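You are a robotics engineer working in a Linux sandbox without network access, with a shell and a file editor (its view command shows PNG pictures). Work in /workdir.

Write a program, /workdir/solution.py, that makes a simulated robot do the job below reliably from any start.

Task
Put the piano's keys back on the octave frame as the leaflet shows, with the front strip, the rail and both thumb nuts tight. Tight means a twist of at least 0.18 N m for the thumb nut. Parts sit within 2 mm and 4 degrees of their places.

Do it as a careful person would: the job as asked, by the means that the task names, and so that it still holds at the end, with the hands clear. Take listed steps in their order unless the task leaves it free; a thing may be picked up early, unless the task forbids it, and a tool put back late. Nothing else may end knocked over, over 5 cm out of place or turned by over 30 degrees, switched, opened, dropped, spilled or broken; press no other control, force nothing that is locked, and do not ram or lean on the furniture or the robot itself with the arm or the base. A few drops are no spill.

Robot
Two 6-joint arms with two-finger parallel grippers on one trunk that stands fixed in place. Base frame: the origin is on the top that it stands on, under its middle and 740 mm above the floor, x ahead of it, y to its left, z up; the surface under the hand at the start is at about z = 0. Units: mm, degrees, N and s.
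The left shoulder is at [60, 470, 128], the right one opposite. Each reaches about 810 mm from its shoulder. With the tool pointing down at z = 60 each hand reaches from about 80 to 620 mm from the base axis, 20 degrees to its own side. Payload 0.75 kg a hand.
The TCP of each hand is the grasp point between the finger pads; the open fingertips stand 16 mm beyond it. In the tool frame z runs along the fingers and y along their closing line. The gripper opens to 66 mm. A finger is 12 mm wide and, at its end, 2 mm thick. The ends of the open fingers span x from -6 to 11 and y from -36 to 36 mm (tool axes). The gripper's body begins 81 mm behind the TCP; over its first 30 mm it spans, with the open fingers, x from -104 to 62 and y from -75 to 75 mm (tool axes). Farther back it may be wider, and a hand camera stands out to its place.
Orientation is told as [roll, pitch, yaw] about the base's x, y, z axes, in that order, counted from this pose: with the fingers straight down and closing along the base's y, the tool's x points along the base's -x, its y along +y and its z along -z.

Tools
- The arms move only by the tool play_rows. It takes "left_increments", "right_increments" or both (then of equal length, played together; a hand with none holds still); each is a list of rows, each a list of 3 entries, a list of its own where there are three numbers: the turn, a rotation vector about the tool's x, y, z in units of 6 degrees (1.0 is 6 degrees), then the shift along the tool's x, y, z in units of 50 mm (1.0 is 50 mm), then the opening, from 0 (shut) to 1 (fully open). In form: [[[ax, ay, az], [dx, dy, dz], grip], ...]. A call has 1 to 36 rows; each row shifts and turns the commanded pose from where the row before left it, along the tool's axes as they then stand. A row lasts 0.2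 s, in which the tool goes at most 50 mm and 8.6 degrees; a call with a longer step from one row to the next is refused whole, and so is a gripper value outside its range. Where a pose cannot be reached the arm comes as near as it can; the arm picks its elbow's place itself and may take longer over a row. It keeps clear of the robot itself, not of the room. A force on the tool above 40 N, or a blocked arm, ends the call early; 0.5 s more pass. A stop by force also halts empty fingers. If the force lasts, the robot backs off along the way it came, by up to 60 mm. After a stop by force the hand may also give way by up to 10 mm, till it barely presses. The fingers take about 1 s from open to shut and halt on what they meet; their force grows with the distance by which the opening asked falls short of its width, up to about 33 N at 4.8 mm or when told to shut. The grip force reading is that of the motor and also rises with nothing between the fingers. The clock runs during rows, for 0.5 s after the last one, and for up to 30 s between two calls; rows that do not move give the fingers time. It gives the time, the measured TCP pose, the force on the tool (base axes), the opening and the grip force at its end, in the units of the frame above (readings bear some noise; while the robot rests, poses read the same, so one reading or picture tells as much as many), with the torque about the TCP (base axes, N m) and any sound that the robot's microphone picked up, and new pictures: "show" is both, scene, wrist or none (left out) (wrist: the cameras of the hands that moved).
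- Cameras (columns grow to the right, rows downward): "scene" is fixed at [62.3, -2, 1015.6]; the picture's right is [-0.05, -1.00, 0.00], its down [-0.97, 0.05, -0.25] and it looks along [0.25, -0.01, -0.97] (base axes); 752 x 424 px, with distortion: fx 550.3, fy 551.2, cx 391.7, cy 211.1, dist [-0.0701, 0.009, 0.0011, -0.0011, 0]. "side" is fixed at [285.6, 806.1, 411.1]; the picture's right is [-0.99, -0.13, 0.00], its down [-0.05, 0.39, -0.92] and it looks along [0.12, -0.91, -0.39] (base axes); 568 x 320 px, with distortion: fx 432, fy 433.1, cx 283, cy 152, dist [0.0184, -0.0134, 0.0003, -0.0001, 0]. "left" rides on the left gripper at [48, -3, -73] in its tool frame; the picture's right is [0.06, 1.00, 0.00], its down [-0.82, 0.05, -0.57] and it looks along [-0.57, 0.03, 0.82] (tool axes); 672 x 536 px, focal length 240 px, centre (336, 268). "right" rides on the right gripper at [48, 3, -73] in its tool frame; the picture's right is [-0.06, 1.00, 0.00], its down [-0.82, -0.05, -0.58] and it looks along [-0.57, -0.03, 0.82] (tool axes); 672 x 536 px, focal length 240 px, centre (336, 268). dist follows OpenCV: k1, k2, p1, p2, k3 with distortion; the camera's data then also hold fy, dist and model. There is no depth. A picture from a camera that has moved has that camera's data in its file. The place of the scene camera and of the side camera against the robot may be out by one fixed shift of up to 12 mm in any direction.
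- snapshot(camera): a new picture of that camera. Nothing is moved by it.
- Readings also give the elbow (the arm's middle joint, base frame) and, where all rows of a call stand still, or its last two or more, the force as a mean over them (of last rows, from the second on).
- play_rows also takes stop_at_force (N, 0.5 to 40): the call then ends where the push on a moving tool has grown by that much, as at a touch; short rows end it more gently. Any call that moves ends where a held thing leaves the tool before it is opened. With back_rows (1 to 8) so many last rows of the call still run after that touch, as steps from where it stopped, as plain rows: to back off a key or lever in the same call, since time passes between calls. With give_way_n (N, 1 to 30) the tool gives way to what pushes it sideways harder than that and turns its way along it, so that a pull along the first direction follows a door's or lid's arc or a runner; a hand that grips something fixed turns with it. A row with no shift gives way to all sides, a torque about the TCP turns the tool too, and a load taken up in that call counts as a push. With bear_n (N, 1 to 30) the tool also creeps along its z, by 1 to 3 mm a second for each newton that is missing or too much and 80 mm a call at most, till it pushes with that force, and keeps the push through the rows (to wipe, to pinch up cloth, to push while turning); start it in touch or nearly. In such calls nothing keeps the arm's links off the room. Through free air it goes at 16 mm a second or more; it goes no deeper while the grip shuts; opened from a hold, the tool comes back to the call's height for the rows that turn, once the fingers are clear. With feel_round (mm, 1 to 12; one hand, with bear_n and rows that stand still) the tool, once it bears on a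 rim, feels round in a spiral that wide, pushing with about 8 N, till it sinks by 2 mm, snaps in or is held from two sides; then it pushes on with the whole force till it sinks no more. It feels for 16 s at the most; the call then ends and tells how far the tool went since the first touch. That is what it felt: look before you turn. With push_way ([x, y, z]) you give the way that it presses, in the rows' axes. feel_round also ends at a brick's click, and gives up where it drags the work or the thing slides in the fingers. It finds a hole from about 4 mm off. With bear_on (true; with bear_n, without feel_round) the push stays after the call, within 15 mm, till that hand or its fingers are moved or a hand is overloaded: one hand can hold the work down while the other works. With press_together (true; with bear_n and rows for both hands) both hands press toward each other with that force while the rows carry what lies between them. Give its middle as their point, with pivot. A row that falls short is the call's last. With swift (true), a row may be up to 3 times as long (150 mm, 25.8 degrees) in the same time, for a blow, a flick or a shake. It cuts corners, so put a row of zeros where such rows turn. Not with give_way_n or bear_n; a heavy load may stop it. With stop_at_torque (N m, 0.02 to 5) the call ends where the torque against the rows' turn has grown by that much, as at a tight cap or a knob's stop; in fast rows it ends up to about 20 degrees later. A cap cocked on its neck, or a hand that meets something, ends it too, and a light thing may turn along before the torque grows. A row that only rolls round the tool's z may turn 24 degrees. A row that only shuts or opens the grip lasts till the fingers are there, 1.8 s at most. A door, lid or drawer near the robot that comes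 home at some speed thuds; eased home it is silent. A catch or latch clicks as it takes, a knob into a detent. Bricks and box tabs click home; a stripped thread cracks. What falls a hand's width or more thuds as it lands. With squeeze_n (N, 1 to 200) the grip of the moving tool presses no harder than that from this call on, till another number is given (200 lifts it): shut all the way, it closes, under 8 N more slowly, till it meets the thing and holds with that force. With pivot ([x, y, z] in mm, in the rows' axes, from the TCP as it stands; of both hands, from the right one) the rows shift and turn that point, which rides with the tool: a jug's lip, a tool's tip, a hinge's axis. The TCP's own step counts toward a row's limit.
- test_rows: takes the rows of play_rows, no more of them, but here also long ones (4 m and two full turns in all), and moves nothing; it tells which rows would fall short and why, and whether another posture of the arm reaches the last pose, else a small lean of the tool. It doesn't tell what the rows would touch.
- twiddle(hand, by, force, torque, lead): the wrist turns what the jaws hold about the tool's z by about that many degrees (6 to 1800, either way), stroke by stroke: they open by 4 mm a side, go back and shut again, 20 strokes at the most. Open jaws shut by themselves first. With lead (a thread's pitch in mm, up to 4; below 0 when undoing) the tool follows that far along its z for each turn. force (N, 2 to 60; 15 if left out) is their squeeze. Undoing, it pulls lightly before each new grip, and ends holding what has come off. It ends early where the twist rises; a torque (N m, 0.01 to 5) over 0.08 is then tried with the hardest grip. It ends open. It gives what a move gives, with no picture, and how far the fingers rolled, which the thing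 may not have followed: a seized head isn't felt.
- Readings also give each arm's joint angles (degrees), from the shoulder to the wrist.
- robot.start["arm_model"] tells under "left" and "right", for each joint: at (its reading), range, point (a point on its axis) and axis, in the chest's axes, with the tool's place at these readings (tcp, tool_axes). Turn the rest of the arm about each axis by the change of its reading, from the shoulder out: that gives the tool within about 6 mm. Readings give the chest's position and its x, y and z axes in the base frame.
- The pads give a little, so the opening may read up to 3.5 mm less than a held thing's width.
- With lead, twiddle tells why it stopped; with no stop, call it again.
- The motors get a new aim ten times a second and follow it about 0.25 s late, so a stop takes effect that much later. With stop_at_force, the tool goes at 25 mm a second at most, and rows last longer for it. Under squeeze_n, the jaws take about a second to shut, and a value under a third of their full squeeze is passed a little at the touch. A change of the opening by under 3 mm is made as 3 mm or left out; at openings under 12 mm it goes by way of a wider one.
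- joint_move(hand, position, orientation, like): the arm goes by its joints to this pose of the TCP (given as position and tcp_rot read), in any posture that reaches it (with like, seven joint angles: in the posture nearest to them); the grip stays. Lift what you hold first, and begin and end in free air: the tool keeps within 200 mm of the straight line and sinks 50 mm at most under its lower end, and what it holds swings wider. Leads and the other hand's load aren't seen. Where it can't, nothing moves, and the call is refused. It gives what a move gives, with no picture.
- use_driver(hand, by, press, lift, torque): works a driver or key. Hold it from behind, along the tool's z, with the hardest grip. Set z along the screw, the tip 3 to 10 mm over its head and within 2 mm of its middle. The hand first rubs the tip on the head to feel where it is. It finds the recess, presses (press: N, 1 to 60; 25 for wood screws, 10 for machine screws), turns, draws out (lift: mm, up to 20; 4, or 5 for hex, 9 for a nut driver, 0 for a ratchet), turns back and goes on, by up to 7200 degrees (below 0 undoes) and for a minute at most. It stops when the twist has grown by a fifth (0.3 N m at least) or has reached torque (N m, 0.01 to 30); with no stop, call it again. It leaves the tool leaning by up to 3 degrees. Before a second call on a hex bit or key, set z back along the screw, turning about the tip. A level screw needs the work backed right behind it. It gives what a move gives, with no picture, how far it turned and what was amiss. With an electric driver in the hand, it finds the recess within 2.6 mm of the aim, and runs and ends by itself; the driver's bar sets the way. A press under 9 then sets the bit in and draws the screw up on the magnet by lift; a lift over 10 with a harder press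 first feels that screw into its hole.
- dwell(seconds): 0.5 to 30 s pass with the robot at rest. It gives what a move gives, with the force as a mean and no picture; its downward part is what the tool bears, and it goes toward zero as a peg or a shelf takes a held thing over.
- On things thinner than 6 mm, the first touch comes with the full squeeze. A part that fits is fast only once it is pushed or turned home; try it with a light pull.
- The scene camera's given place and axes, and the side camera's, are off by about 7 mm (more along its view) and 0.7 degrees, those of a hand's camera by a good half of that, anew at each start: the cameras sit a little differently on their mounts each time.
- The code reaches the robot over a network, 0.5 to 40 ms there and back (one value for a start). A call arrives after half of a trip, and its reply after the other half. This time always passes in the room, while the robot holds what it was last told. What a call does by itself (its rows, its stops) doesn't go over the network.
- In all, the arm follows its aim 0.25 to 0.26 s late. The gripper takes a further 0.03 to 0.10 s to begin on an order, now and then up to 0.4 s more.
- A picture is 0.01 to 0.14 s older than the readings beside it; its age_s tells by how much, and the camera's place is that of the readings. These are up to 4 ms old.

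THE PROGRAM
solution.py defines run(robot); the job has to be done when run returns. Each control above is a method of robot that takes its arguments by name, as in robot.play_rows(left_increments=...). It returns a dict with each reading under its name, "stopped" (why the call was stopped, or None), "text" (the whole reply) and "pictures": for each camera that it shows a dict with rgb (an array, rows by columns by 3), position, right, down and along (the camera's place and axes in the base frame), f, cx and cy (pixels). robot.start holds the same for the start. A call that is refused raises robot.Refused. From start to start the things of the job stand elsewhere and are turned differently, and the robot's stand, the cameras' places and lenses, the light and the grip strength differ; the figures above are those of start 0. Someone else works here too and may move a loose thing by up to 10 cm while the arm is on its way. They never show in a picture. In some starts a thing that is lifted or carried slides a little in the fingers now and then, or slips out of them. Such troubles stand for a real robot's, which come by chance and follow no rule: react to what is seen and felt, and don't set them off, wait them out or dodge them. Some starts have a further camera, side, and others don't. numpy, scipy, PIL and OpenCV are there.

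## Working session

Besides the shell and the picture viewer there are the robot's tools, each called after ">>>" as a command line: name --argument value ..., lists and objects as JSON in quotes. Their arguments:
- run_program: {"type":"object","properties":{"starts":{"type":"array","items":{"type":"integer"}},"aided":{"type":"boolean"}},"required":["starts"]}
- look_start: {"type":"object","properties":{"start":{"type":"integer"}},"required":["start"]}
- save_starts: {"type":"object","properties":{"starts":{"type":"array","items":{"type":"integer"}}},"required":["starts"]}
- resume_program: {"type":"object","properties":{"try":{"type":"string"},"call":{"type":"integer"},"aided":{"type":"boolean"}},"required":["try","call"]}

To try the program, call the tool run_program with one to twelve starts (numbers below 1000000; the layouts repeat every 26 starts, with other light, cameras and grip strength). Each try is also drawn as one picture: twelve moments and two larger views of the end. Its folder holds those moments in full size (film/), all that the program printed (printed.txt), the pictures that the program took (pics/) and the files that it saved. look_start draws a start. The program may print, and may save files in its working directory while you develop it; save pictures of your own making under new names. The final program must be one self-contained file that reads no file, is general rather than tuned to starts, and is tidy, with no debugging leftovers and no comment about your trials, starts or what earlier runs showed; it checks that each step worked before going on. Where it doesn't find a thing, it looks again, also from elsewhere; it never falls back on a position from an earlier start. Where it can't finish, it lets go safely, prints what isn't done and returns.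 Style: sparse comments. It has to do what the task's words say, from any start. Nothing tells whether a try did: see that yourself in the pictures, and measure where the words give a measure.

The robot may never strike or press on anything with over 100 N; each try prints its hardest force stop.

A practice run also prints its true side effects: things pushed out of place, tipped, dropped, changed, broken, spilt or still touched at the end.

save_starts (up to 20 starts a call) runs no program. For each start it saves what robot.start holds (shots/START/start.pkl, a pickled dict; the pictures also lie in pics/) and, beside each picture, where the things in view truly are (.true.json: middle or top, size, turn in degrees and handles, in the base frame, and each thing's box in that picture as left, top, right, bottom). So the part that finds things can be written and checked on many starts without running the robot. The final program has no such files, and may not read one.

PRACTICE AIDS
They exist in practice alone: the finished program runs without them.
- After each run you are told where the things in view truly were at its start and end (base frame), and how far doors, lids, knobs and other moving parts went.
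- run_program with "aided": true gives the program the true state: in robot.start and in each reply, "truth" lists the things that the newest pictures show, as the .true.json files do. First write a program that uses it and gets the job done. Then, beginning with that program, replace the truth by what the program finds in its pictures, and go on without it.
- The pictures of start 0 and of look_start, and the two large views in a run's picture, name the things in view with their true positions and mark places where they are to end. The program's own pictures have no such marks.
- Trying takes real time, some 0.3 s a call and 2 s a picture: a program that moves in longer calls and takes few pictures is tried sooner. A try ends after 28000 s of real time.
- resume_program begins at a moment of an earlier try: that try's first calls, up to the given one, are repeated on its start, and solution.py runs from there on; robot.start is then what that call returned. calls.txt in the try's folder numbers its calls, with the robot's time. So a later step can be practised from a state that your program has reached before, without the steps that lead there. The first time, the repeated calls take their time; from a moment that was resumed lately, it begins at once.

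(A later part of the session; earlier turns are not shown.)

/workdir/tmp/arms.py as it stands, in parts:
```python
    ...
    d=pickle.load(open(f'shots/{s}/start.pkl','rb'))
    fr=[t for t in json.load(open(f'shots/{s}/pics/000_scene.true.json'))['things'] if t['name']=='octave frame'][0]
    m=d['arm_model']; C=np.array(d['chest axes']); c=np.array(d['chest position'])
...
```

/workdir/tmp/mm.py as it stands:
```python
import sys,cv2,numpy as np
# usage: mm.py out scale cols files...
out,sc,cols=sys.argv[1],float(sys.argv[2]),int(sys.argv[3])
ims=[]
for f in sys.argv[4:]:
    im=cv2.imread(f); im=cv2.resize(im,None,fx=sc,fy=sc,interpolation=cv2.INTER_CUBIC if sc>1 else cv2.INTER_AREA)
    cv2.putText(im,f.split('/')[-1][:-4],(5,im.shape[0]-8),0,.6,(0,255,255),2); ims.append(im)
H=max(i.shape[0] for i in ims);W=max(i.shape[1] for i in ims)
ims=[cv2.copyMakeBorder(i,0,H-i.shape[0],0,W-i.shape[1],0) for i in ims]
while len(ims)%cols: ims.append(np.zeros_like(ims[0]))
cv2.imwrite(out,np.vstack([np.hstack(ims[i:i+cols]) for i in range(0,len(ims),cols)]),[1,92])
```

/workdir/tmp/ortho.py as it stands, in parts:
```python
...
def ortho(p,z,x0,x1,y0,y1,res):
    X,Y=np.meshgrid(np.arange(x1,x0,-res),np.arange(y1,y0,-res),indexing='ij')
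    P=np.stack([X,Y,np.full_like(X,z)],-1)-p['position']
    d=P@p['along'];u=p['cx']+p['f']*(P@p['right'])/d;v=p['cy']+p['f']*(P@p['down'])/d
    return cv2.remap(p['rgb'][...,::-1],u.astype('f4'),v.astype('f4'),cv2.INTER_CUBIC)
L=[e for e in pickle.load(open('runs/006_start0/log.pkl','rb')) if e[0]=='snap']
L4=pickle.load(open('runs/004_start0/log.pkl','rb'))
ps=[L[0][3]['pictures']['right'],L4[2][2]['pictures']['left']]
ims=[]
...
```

View /workdir/tmp/a.jpg

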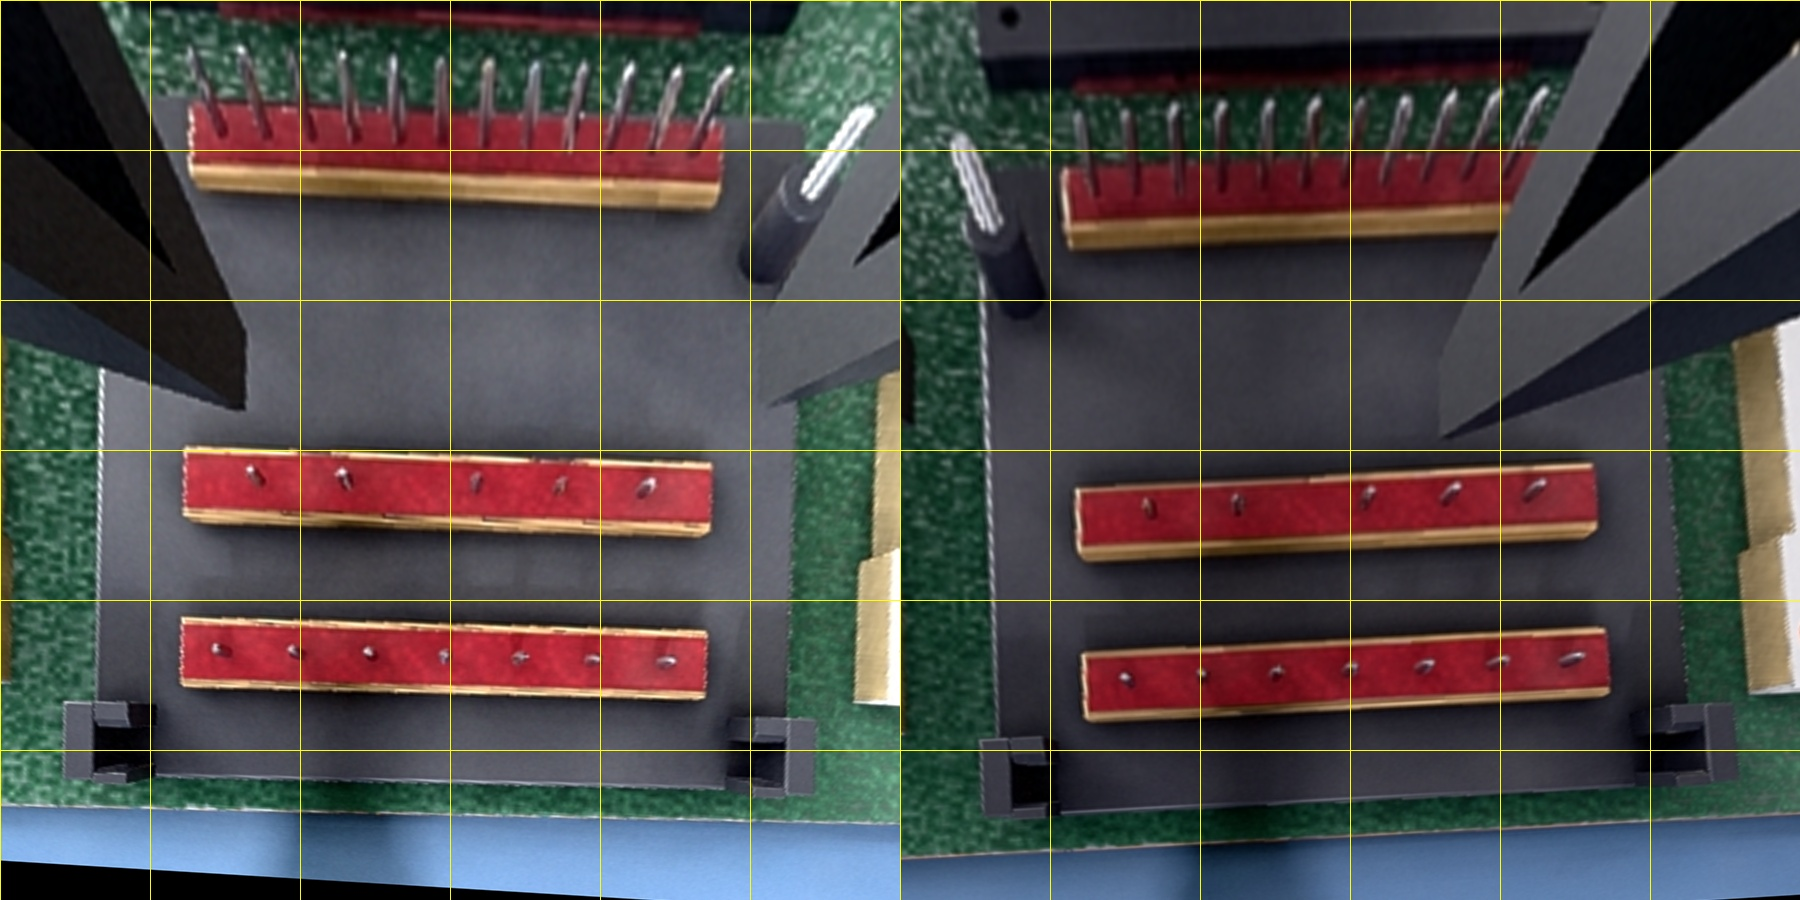

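```bash
cd /workdir; mkdir -p dev; cat > dev/cal0.py <<'E'
# calibration engine (development only): parametric model + multi-view edge fit
import pickle,numpy as np,cv2,json
from scipy.spatial.transform import Rotation as Rot
MAT={'mat':(50,105,70),'plate':(78,74,88),'plate_s':(45,42,52),'felt':(175,45,60),'wood':(228,195,140),'wood_s':(140,115,60),'white':(232,226,232),
 'black':(42,42,55),'hole':(45,35,20),'steel':(200,200,210),'pin':(0,0,0),'brass':(175,130,30),'brass_s':(110,85,15),'strip':(130,75,45),'strip_s':(85,45,20),'dot':(150,120,130)}
NAMES=list(MAT); COL=np.log(np.array([MAT[n] for n in NAMES])+25.); ID={n:i for i,n in enumerate(NAMES)}
def pose(p,R=np.eye(3)):
    T=np.eye(4);T[:3,:3]=R;T[:3,3]=p;return T
def Rz(a): return Rot.from_euler('z',a,degrees=True).as_matrix()
def expo(v): return pose(v[:3],Rot.from_rotvec(v[3:]).as_matrix())
def campose(p): return pose(p['position'],Rot.from_matrix(np.array([p['right'],p['down'],p['along']]).T).as_matrix())
class Shape:
    def __init__(s,boxes,cyls=(),counts=None):
        s.b=np.array([b[:6] for b in boxes],float).reshape(-1,3,2); s.bm=np.array([[ID[m] for m in b[6:]] for b in boxes],int).reshape(-1,2)
        s.c=np.array([c[:5] for c in cyls],float).reshape(-1,5); s.cm=np.array([[ID[m] for m in c[5:]] for c in cyls],int).reshape(-1,2)
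        P=[];T=[];s.counts=[];it=iter(counts) if counts else None
        def cnt(L):
            n=next(it) if it else max(1,int(L/2.5)); s.counts.append(n); return n
        for b in s.b:
            for a in range(3):
                n=cnt(b[a,1]-b[a,0]); t=b[a,0]+(np.arange(n)+.5)/n*(b[a,1]-b[a,0])
                for i in b[(a+1)%3]:
                    for j in b[(a+2)%3]:
                        p=np.zeros((n,3));p[:,a]=t;p[:,(a+1)%3]=i;p[:,(a+2)%3]=j;P.append(p);T.append(np.tile(np.eye(3)[a],(n,1)))
        for x,y,r,z0,z1 in s.c:
            n=cnt(max(30,2*np.pi*r));a=np.arange(n)*2*np.pi/n
            for z in(z0,z1):
                P.append(np.c_[x+r*np.cos(a),y+r*np.sin(a),np.full(n,z)]);T.append(np.c_[-np.sin(a),np.cos(a),0*a])
        s.P=np.vstack(P);s.T=np.vstack(T);s.nz=[cnt(c[4]-c[3]) for c in s.c]
    def edges(s,o):
        P=[s.P];T=[s.T]
        for (x,y,r,z0,z1),n in zip(s.c,s.nz):
            d=o[:2]-[x,y];a=np.arctan2(d[1],d[0]);h=np.arccos(min(1,r/np.hypot(*d)))
            z=z0+(np.arange(n)+.5)/n*(z1-z0)
            for b in(a-h,a+h):
                P.append(np.c_[np.full(n,x+r*np.cos(b)),np.full(n,y+r*np.sin(b)),z]);T.append(np.tile([0,0,1.],(n,1)))
        return np.vstack(P),np.vstack(T)
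    def cast(s,o,d):
        best=np.full(len(d),np.inf);m=np.zeros(len(d),int);inv=1/np.where(abs(d)<1e-9,1e-9,d)
        for b,mm in zip(s.b,s.bm):
            t0=(b[:,0]-o)*inv;t1=(b[:,1]-o)*inv;lo=np.minimum(t0,t1);tn=lo.max(1);hit=(tn<np.maximum(t0,t1).min(1))&(tn>0)&(tn<best)
            best[hit]=tn[hit];m[hit]=np.where(lo[hit,2]>=tn[hit],mm[0],mm[1])
        A=d[:,0]**2+d[:,1]**2+1e-12
        for (x,y,r,z0,z1),mm in zip(s.c,s.cm):
            e=o[:2]-[x,y];B=d[:,:2]@e;q=B*B-A*(e@e-r*r);w=np.sqrt(np.maximum(q,0));a0=(-B-w)/A;a1=(-B+w)/A
            t0=(z0-o[2])*inv[:,2];t1=(z1-o[2])*inv[:,2];lo=np.minimum(t0,t1);tn=np.maximum(lo,a0)
            hit=(q>0)&(tn<np.minimum(np.maximum(t0,t1),a1))&(tn>0)&(tn<best)
            best[hit]=tn[hit];m[hit]=np.where(lo[hit]>=tn[hit],mm[0],mm[1])
        return best,m
class View:
    def __init__(s,p,gap,side):
        s.rgb=p['rgb'];s.T=campose(p);s.T0=s.T.copy();s.f=p['f'];s.c=np.array([p['cx']-.5,p['cy']-.5]);s.side=side;s.gap=gap
        s.raw=cv2.GaussianBlur(s.rgb.astype('f4'),(0,0),.7);s.log=np.log(s.raw+25)
        m=np.ones(s.rgb.shape[:2],np.uint8);h=gap*1.24
        for sg in(-1,1):
            pts=np.array([(h-10,212),(h+135,280),(400,280),(400,540),(gap*2.6-20,540),(h-10,260)]);pts[:,0]=333+sg*pts[:,0]
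            cv2.fillPoly(m,[pts.astype(int)],0)
        m[:4]=m[-4:]=0;m[:,:4]=m[:,-4:]=0;s.free=m>0
    def proj(s,X,T=None):
        T=s.T if T is None else T
        c=(X-T[:3,3])@T[:3,:3];return s.c+s.f*c[:,:2]/np.maximum(c[:,2:],1e-3),c[:,2]
    def rays(s,uv): return np.c_[(uv-s.c)/s.f,np.ones(len(uv))]@s.T[:3,:3].T
    def cast(s,objs,uv):
        d=s.rays(uv);o=s.T[:3,3];best=np.where(d[:,2]<0,(11.99-o[2])/d[:,2],1e5);m=np.zeros(len(uv),int)
        for sh,T in objs:
            t,mm=sh.cast((o-T[:3,3])@T[:3,:3],d@T[:3,:3]);k=t<best;best[k]=t[k];m[k]=mm[k]
        return best,m
    def visible(s,objs,i):
        sh,T=objs[i];P,D=sh.edges((s.T[:3,3]-T[:3,3])@T[:3,:3]);X=P@T[:3,:3].T+T[:3,3]
        uv,z=s.proj(X);t=s.proj(X+.1*D@T[:3,:3].T)[0]-uv;L=np.linalg.norm(t,axis=1)+1e-9;t/=L[:,None];n=t[:,::-1]*[1,-1]
        q=np.clip(uv,0,[671,535]).astype(int);k=np.where((z>20)&s.free[q[:,1],q[:,0]]&(L>.03))[0]
        za,ma=s.cast(objs,uv[k]+.3*n[k]);zb,mb=s.cast(objs,uv[k]-.3*n[k])
        _,ma2=s.cast(objs,uv[k]+1.8*n[k]);_,mb2=s.cast(objs,uv[k]-1.8*n[k])
        ok=(abs(np.minimum(za,zb)-z[k])<.012*z[k])&(ma2!=mb2)&(ma2!=ID['pin'])&(mb2!=ID['pin'])&(ma==ma2)&(mb==mb2)
        k=k[ok];return k,uv[k],n[k],ma2[ok],mb2[ok],np.minimum(1,L[k]*25/4)
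    def search(s,uv,n,ma,mb,R):
        o=np.arange(-R-1.5,R+1.6,.5);t=n[:,::-1]*[1,-1]
        def prof(im):
            out=0
            for a in(-1.5,0,1.5):
                q=(uv[:,None]+a*t[:,None]+o[None,:,None]*n[:,None]).astype('f4');out=out+cv2.remap(im,q[...,0],q[...,1],cv2.INTER_LINEAR,borderMode=cv2.BORDER_REPLICATE)
            out/=3;return out[:,2:]-out[:,:-2]
        g=prof(s.log);o=o[1:-1]
        W=np.eye(3)-.7/3;g=g@W;e=(COL[ma]-COL[mb])@W;e/=np.linalg.norm(e,axis=1,keepdims=True)
        sc=np.einsum('nkc,nc->nk',g,e);sc=sc*np.maximum(sc,0)/(np.linalg.norm(g,axis=2)+1e-4)
        k=(sc*np.exp(-.5*(o/R)**2))[:,2:-2].argmax(1)+2;i=np.arange(len(k));st=sc[i,k]
        o=np.arange(-R-1.5,R+1.6,.5);g=prof(s.raw);o=o[1:-1];h=np.einsum('nkc,nc->nk',g,g[i,k])
        for _ in range(2): k=np.clip(k+(h[i,k+1]>h[i,k])*1-(h[i,k-1]>h[i,k])*1,1,len(o)-2)
        a,b,c=h[i,k-1],h[i,k],h[i,k+1];den=a-2*b+c
        return o[k]+.5*np.clip(.5*(a-c)/np.where(den<0,den,-1e9),-1,1),st
def track(v,objs,ranges,use=None,mats=None,prior=(30,.1)):
    T0=v.T.copy();tot=np.zeros(6)
    for R in ranges:
        X=[];N=[];Q=[];Wt=[]
        for i in (range(len(objs)) if use is None else use):
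            k,uv,n,ma,mb,w=v.visible(objs,i)
            if not len(k): continue
            d,st=v.search(uv,n,ma,mb,R);ok=st>.02
            if mats: ok&=np.isin(ma,[ID[m] for m in mats])|np.isin(mb,[ID[m] for m in mats])
            sh,T=objs[i];P=sh.edges((v.T[:3,3]-T[:3,3])@T[:3,:3])[0][k]@T[:3,:3].T+T[:3,3]
            X.append(P[ok]);N.append(n[ok]);Q.append((uv+d[:,None]*n)[ok]);Wt.append((w*np.minimum(1,st/.08))[ok])
        X,N,Q,Wt=map(np.concatenate,(X,N,Q,Wt))
        for it in range(8):
            res=lambda T:((v.proj(X,T)[0]-Q)*N).sum(1)
            r=res(v.T);J=np.array([(res(v.T@expo(e*1e-4))-r)/1e-4 for e in np.eye(6)]).T
            w=Wt/(1+(r/max(.4,R/2/1.3**it))**2)**2;Pm=np.diag([prior[0]**-2]*3+[prior[1]**-2]*3)*R*R
            dx=-np.linalg.solve(J.T@(J*w[:,None])+Pm,J.T@(w*r)+Pm@tot);v.T=v.T@expo(dx);tot+=dx
    return (Wt*(abs(r)<1)).sum()/max(Wt.sum(),1),len(r)
def draw(v,objs,S=2,R=None):
    im=cv2.resize(v.rgb[...,::-1],None,fx=S,fy=S,interpolation=cv2.INTER_CUBIC)
    for i in range(len(objs)):
        k,uv,n,ma,mb,w=v.visible(objs,i)
        for p in uv: cv2.circle(im,tuple(np.round((p+.5)*S*8-4).astype(int)),8,(255,255,0),-1,cv2.LINE_AA,3)
    return im
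E
cat > dev/cal1.py <<'E'
import sys;sys.path.insert(0,'dev')
from cal0 import *
P0=dict(zp=20,zw=30,zf=32,wr=12,wf=10,L=88,Lf=87.5,xf=-72,xm=-16,xb=99,x0=-110,x1=114,Y=118,wrb=12,wfb=10,
 px=75,py=104,pr=8,pz=55,sr=3,sz=83,bx0=-114,bx1=-110,bx2=-97,bx3=-91,by0=98,by1=107,bz=44,
 kl=200,kh=50,kw=22.5,kz=20,kc=150,hx=190,hr=2.5,tw=12.08,wp=25,tp=175/12,wt=1.0,
 bl=148,bw=12,bt0=0,bt1=95,btw=11,bh=32,bhx=138,rl=232,rw=28,rz0=2,rz1=14,rh=104,rhr=3.5,sl=212,sw=12,sh=26,nr=14,nh=18,nhr=3,matz=12)
def frame(p,c=None):
    globals().update(p)
    b=[(x0,x1,-Y,Y,12,zp,'plate','plate_s')]
    for x,a,f in((xf,wr,wf),(xm,wr,wf),(xb,wrb,wfb)):
        b+=[(x-a,x+a,-L,L,zp,zw,'wood','wood_s'),(x-f,x+f,-Lf,Lf,zw,zf,'felt','felt')]
    cy=[]
    for s in(-1,1):
        b+=[(bx0,bx3,*sorted((s*by1,s*Y)),zp,bz,'plate','plate_s'),(bx0,bx1,*sorted((s*by0,s*by1)),zp,bz,'plate','plate_s'),(bx2,bx3,*sorted((s*by0,s*by1)),zp,bz,'plate','plate_s')]
        cy+=[(px,s*py,pr,zp,pz,'plate','plate_s'),(px,s*py,sr,pz,sz,'steel','steel')]
    cy+=[(xb,(5.5-i)*tp,2.2,zf,zf+26,'pin','pin') for i in range(12)]+[(xf,(3-i)*wp,2.2,zf,zf+10,'pin','pin') for i in range(7)]+[(xm,(5.5-i)*tp,2.2,zf,zf+10,'pin','pin') for i in(1,3,6,8,10)]
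    return Shape(b,cy,c)
SLOT=[0,2,4,5,7,9,11]
def white(p,i,c=None):
    globals().update(p);t=(5.5-SLOT[i])*tp-(3-i)*wp;t=p.get(f't{i}',t);x=-kl/2
    return Shape([(x,x+kh,-kw/2,kw/2,0,kz,'white','wood_s'),(x+kh,x+kc,t-tw/2,t+tw/2,0,kz,'white','wood_s'),(x+kc,x+kl,t-tw/2,t+tw/2,0,kz-0,'wood','wood_s')],[(x+hx,t,hr,kz-1,kz+.02,'hole','hole')],c)
def black(p,c=None):
    globals().update(p);x=-bl/2
    return Shape([(x,x+bl,-bw/2,bw/2,0,kz,'wood','wood_s'),(x+bt0,x+bt1,-btw/2,btw/2,kz,bh,'black','black')],[(x+bhx,0,hr,kz-1,kz+.02,'hole','hole')],c)
def rail(p,c=None):
    globals().update(p);return Shape([(-rw/2,rw/2,-rl/2,rl/2,rz0,rz1,'plate','plate_s')],[(0,s*rh,rhr,rz1-1,rz1+.02,'hole','hole') for s in(-1,1)],c)
def strip(p,c=None):
    globals().update(p);return Shape([(-sw/2,sw/2,-sl/2,sl/2,0,sh,'strip','strip_s')],[],c)
def nut(p,c=None):
    globals().update(p);return Shape([],[(0,0,nr,0,nh,'brass','brass_s'),(0,0,nhr,nh-1,nh+.02,'hole','hole')],c)
DOT=['red','orange','yellow','green','blue','purple','pink']
def things():
    out=[]
    for t in json.load(open('shots/0/pics/000_scene.true.json'))['things']:
        n=t['name'];T=pose([*t['centre'][:2],12],Rz(t['yaw']+90))
        if n=='octave frame': T[2,3]=0;f=frame
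        elif 'dot' in n: f=(lambda i:lambda p,c=None:white(p,i,c))(DOT.index(n.split('-')[0]))
        else: f={'black piano key':black,'key rail':rail,'front strip':strip,'thumb nut':nut}[n]
        if n=='black piano key' and t['yaw']==1: T[:3,:3]=Rz(91)
        out.append([n,f,T])
    out.append(['nut2',nut,pose([189,203,12])])
    return out
def views():
    V=[]
    for e in pickle.load(open('runs/004_start0/log.pkl','rb')): V.append(View(e[2]['pictures'][e[1]],66,e[1]))
    for e in [e for e in pickle.load(open('runs/006_start0/log.pkl','rb')) if e[0]=='snap'][:16]: V.append(View(e[3]['pictures'][e[1]],66,e[1]))
    return V
if __name__=='__main__':
    th=things();objs=[(f(P0),T) for n,f,T in th];V=views()
    for i,v in enumerate(V):
        q=track(v,objs,[24,24,16,16,10,10,6,4],mats=['felt','white','brass']);q=track(v,objs,[8,5,3])
        d=np.linalg.inv(v.T0)@v.T;print(i,v.side,np.round(q,2),(v.T[:3,3]-v.T0[:3,3]).round(1),Rot.from_matrix(v.T[:3,:3]@v.T0[:3,:3].T).as_rotvec(degrees=True).round(1))
        cv2.imwrite(f'tmp/v{i}.jpg',draw(v,objs))
    pickle.dump([v.T for v in V],open('tmp/Ts.pkl','wb'))
E
time python3 dev/cal1.py; python3 tmp/mm.py tmp/a.jpg 0.75 2 tmp/v2.jpg tmp/v8.jpg tmp/v11.jpg tmp/v13.jpg
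```

```text
0 right [6.000e-01 1.783e+03] [-7.4 -0.8 -0.5] [-0.1  0.3  2.4]
1 left [6.300e-01 3.478e+03] [-7.8 -2.  -3.4] [-0.1 -2.5 -0.8]
2 left [6.200e-01 2.642e+03] [-9.5 -2.1 -3.7] [-0.3 -3.  -1.7]
3 left [5.300e-01 1.612e+03] [-9.1 -1.2 -4. ] [-0.3 -3.  -2.4]
4 left [5.200e-01 1.429e+03] [-6.5 -1.1 -4. ] [-0.1 -3.1 -1.8]
5 left [4.10e-01 1.15e+03] [ 4.7  1.3 -2. ] [-0.4  0.2 -1.5]
6 left [3.8e-01 9.1e+02] [ 0.7 -2.7 -3.6] [ 0.8 -2.6 -3. ]
7 left [6.500e-01 1.729e+03] [-7.7 -2.5 -4.5] [ 0.1 -2.7 -2.5]
8 left [6.500e-01 1.902e+03] [ 3.5  0.9 -3.9] [-1. -2. -2.]
9 left [5.200e-01 2.352e+03] [ 2.8  0.5 -2. ] [-0.4 -2.  -2. ]
10 left [5.900e-01 1.128e+03] [-5.4 -1.6 -2.6] [ 1.2 -2.5 -2.3]
11 left [6.8e-01 1.4e+03] [-3.9 -1.7 -2.4] [ 0.8 -2.4 -2.4]
12 left [  0.59 542.  ] [-8.4 -0.1  9.6] [ 0.2 -1.7 -2.5]
13 right [5.80e-01 1.27e+03] [0.1 0.7 1.6] [-1.1  1.4  2.8]
14 right [4.50e-01 7.37e+02] [14.  11.2  1.3] [-3.2  2.6  3.7]
15 right [6.400e-01 2.406e+03] [-2.3  0.7 -1.6] [-1.2  0.4  2.4]
16 right [5.200e-01 1.191e+03] [-1.8 -1.4 -1.8] [-1.   0.5  2.3]
17 right [5.000e-01 1.197e+03] [ 1.  -0.7 -0.5] [-0.9  0.9  2.5]
18 right [5.300e-01 1.702e+03] [4.3 0.2 1.1] [0.1 1.3 2.4]
19 right [5.00e-01 1.47e+03] [-0.4  2.4  1. ] [-0.1  0.9  2.3]
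20 right [5.300e-01 1.739e+03] [ 0.8 -1.  -1. ] [-0.6  0.3  2.9]
21 right [5.600e-01 1.977e+03] [ 4.7 -2.8 -2.6] [-1.2  1.   2.3]
22 right [6.400e-01 1.698e+03] [-0.4 -2.7 -3.2] [-1.4  0.2  2.3]
23 right [5.30e-01 7.17e+02] [ 3.8 -5.6 -2.3] [-1.1 -0.5  2.4]
24 right [4.500e-01 1.145e+03] [11.1 -1.6 -2. ] [-1.5  1.   1.5]
25 right [4.800e-01 1.249e+03] [12.6 -0.6 -0.8] [-1.3  0.6  2.4]
26 right [5.200e-01 1.226e+03] [ 1.  -0.7 -0.3] [-0.9  1.   2.5]
27 right [3.900e-01 1.786e+03] [-2.  -5.9 -3.6] [ 0.7 -0.3  2.2]
28 right [4.2e-01 1.3e+03] [ -7.7   2.1 -14.7] [ 1.4 -0.7  1.7]
29 right [5.10e-01 5.38e+02] [  5.8   8.9 -13.8] [-1.2  0.7  2.6]
30 right [4.90e-01 6.67e+02] [0.3 1.2 5.6] [-0.1 -0.8  2.3]
real	1m19.382s
user	1m18.849s
sys	0m0.417s
```

View /workdir/tmp/a.jpg

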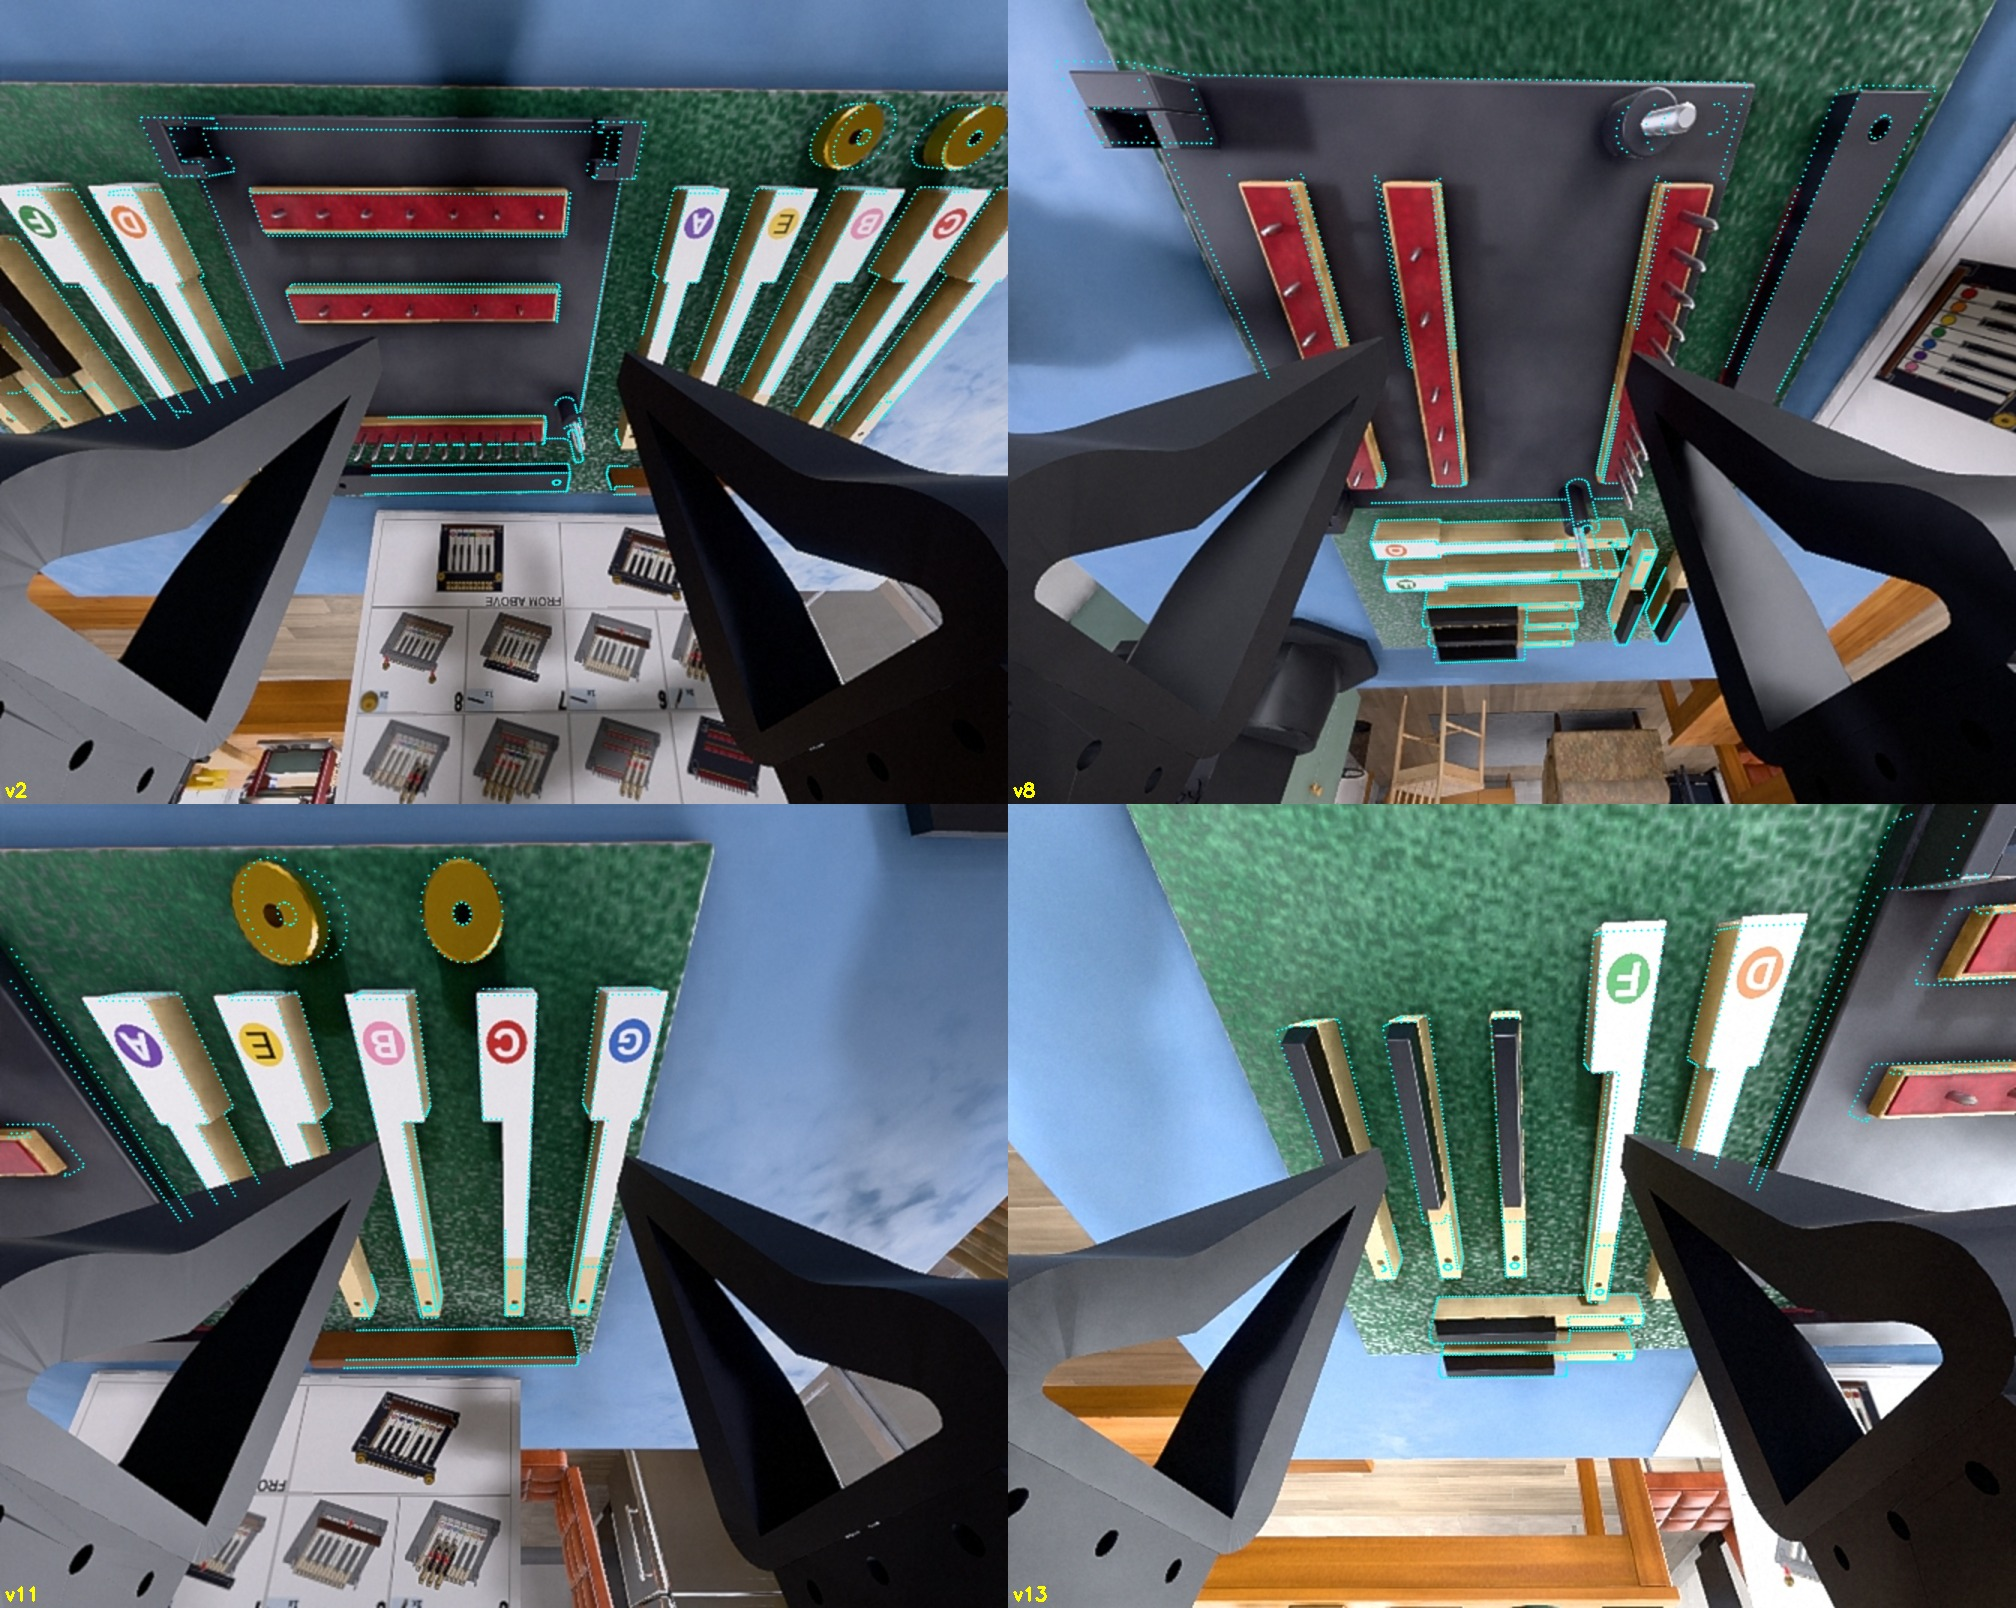

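```bash
cd /workdir; python3 - <<'E'
s=open('dev/cal1.py').read()
s=s.replace("x0=-110,x1=114,Y=118,","x0=-114,x1=114,Y=114,Yb=118,").replace("s*by1,s*Y)","s*by1,s*Yb)").replace("kc=150,hx=190","kc=144,hx=186").replace("bt1=95","bt1=86").replace("bhx=138","bhx=134").replace("pose([189,203,12])","pose([189,198,12])").replace("xf=-72,xm=-16,xb=99","xf=-73,xm=-17,xb=98").replace("sz=83","sz=78").replace("pz=55","pz=52")
open('dev/cal1.py','w').write(s)
E
cat > dev/cal2.py <<'E'
import sys;sys.path.insert(0,'dev')
from cal1 import *
import os
def skewJ(X): # d(X + w x X)/d(t,w)
    J=np.zeros((len(X),3,6));J[:,:,:3]=np.eye(3)
    J[:,0,4]=X[:,2];J[:,0,5]=-X[:,1];J[:,1,3]=-X[:,2];J[:,1,5]=X[:,0];J[:,2,3]=X[:,1];J[:,2,4]=-X[:,0];return J
th=things();V=views();T00=[t[2].copy() for t in th]
P=dict(P0)
for i in range(7): P[f't{i}']=(5.5-SLOT[i])*175/12-(3-i)*25
Ts=pickle.load(open('tmp/Ts.pkl','rb'));intr=np.zeros(4)
if os.path.exists('tmp/ba.pkl'):
    Q,Ts,To=pickle.load(open('tmp/ba.pkl','rb'));P.update(Q)
    for t,T in zip(th,To): t[2]=T
for a in sys.argv[2:]: k,x=a.split('=');P[k]=float(x)
for v,T in zip(V,Ts): v.T=T
FIX=['wp','tp','wt','matz','rz0']
names=[k for k in P if k not in FIX];npar=len(names);no=len(th)
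for R in eval(sys.argv[1]):
    base=[f(P) for n,f,T in th];objs=[(b,t[2]) for b,t in zip(base,th)]
    pert=[]
    for (n,f,T),b in zip(th,base):
        d={}
        for j,k in enumerate(names):
            s=f({**P,k:P[k]+.01},b.counts)
            if abs(s.b-b.b).sum()+abs(s.c-b.c).sum()>0: d[j]=s
        pert.append(d)
    n=npar+3*no+6*len(V)+4;Js=[];rs=[];ws=[]
    for vi,v in enumerate(V):
        for i,(sh,T) in enumerate(objs):
            k,uv,nn,ma,mb,w=v.visible(objs,i)
            if not len(k): continue
            d,st=v.search(uv,nn,ma,mb,R);o=(v.T[:3,3]-T[:3,3])@T[:3,:3];Pl=sh.edges(o)[0][k]
            C=(Pl@T[:3,:3].T+T[:3,3]-v.T[:3,3])@v.T[:3,:3]
            g=np.c_[nn,-(nn*C[:,:2]).sum(1)/C[:,2]]*v.f/C[:,2:]
            gl=g@v.T[:3,:3].T@T[:3,:3];J=np.zeros((len(k),n),'f4')
            for j,s in pert[i].items(): J[:,j]=(gl*(s.edges(o)[0][k]-Pl)).sum(1)/.01
            J[:,npar+3*i:npar+3*i+3]=np.einsum('nc,nck->nk',gl,skewJ(Pl))[:,[0,1,5]]
            a=npar+3*no+6*vi;J[:,a:a+6]=-np.einsum('nc,nck->nk',g,skewJ(C))
            q=C[:,:2]/C[:,2:];J[:,-4]=(nn*q).sum(1);J[:,-3:-1]=nn;J[:,-1]=v.f*(nn*q).sum(1)*(q*q).sum(1)
            Js.append(J);rs.append(d);ws.append(w*np.clip(st/.08,0,1)*(st>.02))
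    J=np.vstack(Js);r=np.concatenate(rs);w0=np.concatenate(ws);del Js
    pr=np.zeros(n);pm=np.zeros(n);pr[:npar]=1/3**2
    for k,val in dict(kl=200,kz=20,bl=148,bh=32,rl=232,rw=28,rz1=14,sl=212,sh=26,sw=12,nr=14,nh=18,Yb=118,x1=114).items(): pr[names.index(k)]=1/.05**2 if k in('x1',) else 1/.3**2;pm[names.index(k)]=val-P[k]
    for i,t in enumerate(th):
        e=np.linalg.inv(t[2])@T00[i];a=npar+3*i;pm[a:a+3]=[e[0,3],e[1,3],np.arctan2(e[1,0],e[0,0])];pr[a:a+3]=[100,100,1e4] if t[0]!='nut2' else[.01,.01,1e4]
    pr[npar+3*no:]=np.r_[np.tile([.01]*3+[100]*3,len(V)),[1e9]*4]
    dx=np.zeros(n)
    for it in range(6):
        e=r-J@dx;w=w0/(1+(e/max(.4,R/2/1.4**it))**2)**2
        H=(J.T@(J*w[:,None].astype('f4'))).astype(float);b=J.T@(w*r)
        dx=np.linalg.solve(H+np.diag(pr),b+pr*pm)
    p2=pr.copy();p2[-4:]=1e-3;print('intr',np.linalg.solve(H+np.diag(p2),b+pr*pm)[-4:].round(4))
    sd=np.sqrt(np.diag(np.linalg.inv(H+np.diag(pr))))
    for j,k in enumerate(names): P[k]+=dx[j]
    for i,t in enumerate(th): a=dx[npar+3*i:];t[2]=t[2]@expo(np.array([a[0],a[1],0,0,0,a[2]]))
    for vi,v in enumerate(V): a=npar+3*no+6*vi;v.T=v.T@expo(dx[a:a+6])
    e=r-J@dx;print(R,len(r),'inl',(w0*(abs(e)<.7)).sum()/w0.sum(),'med',np.median(abs(e[w0>.5])),flush=True)
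print(' '.join(f'{k}={P[k]:.2f}({sd[j]:.2f})' for j,k in enumerate(names)))
for t in th: print(t[0],t[2][:2,3].round(2),np.degrees(np.arctan2(t[2][1,0],t[2][0,0])).round(2),end='; ')
pickle.dump((P,[v.T for v in V],[t[2] for t in th]),open('tmp/ba.pkl','wb'))
objs=[(f(P),T) for n,f,T in th]
for i,v in enumerate(V): cv2.imwrite(f'tmp/v{i}.jpg',draw(v,objs))
E
time python3 dev/cal2.py "[10,8,8,6,5,4,3,2.5]"; python3 tmp/mm.py tmp/a.jpg 0.75 2 tmp/v5.jpg tmp/v8.jpg tmp/v22.jpg tmp/v28.jpg
```

```text
intr [-0.3066  0.0183  0.0524 -0.0006]
10 56732 inl 0.7077367310597762 med 0.33821529734427713
intr [ 6.500e-03  4.440e-02  4.799e-01 -3.000e-04]
8 57042 inl 0.7522817793231434 med 0.3112597913266266
intr [ 3.440e-02  3.660e-02  4.714e-01 -3.000e-04]
8 56749 inl 0.7614432614410067 med 0.31096713808255494
intr [ 1.977e-01  1.200e-02  5.299e-01 -2.000e-04]
6 57120 inl 0.7681693178535991 med 0.30664787990668513
intr [ 2.817e-01  1.240e-02  5.601e-01 -2.000e-04]
5 57202 inl 0.7719496235094065 med 0.30171506101678275
intr [ 3.435e-01  1.470e-02  5.964e-01 -1.000e-04]
4 57439 inl 0.7766983922588431 med 0.29742158682447356
intr [ 2.591e-01  6.000e-04  5.558e-01 -1.000e-04]
3 57424 inl 0.7867545492644265 med 0.2873033783763818
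intr [ 1.916e-01 -9.300e-03  5.171e-01 -1.000e-04]
2.5 57384 inl 0.7924765011166464 med 0.28129093726115895
zp=26.02(0.06) zw=33.66(0.07) zf=35.58(0.09) wr=11.09(0.02) wf=8.76(0.02) L=85.92(0.07) Lf=85.14(0.10) xf=-71.83(0.08) xm=-16.85(0.07) xb=93.35(0.06) x0=-113.72(0.09) x1=114.00(0.05) Y=117.41(0.05) Yb=116.65(0.13) wrb=11.07(0.03) wfb=8.78(0.03) px=66.22(0.07) py=103.93(0.06) pr=8.69(0.05) pz=56.95(0.12) sr=3.04(0.05) sz=81.34(0.22) bx0=-113.68(0.12) bx1=-110.49(0.15) bx2=-96.60(0.19) bx3=-88.92(0.12) by0=96.31(0.09) by1=106.80(0.12) bz=47.07(0.13) kl=200.90(0.10) kh=51.06(0.09) kw=23.23(0.04) kz=18.70(0.03) kc=140.88(0.09) hx=185.69(0.09) hr=2.27(0.03) tw=13.26(0.03) bl=148.20(0.13) bw=12.40(0.04) bt0=1.60(0.68) bt1=85.76(0.15) btw=10.31(0.12) bh=31.08(0.10) bhx=133.21(0.12) rl=231.92(0.19) rw=28.34(0.07) rz1=14.20(0.09) rh=103.76(0.13) rhr=3.30(0.09) sl=211.94(0.28) sw=11.45(0.15) sh=25.81(0.12) nr=13.83(0.08) nh=17.71(0.23) nhr=3.05(0.09) t0=4.88(0.12) t1=0.26(0.07) t2=-4.55(0.08) t3=4.92(0.07) t4=2.02(0.13) t5=-1.40(0.08) t6=-4.85(0.10)
octave frame [302.   -34.17] 1.35; red-dot key [312.05 281.01] 1.16; black piano key [ 327.11 -291.83] 1.32; orange-dot key [ 323.76 -194.04] 1.29; black piano key [ 328.07 -334.01] 1.38; yellow-dot key [314.94 181.02] 1.19; green-dot key [ 324.89 -243.98] 1.42; black piano key [ 329.02 -375.97] 1.17; blue-dot key [311. 331.] 1.22; black piano key [ 446.02 -275.06] 91.34; purple-dot key [315.99 131.05] 1.16; black piano key [ 488.08 -274.02] 91.39; pink-dot key [313.91 230.98] 1.24; front strip [464.07 234.02] 1.32; key rail [470. -30.] 1.36; thumb nut [188.08 263.01] 1.0; nut2 [190.02 196.69] -0.0; 
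real	1m12.142s
user	1m16.617s
sys	0m2.116s
```

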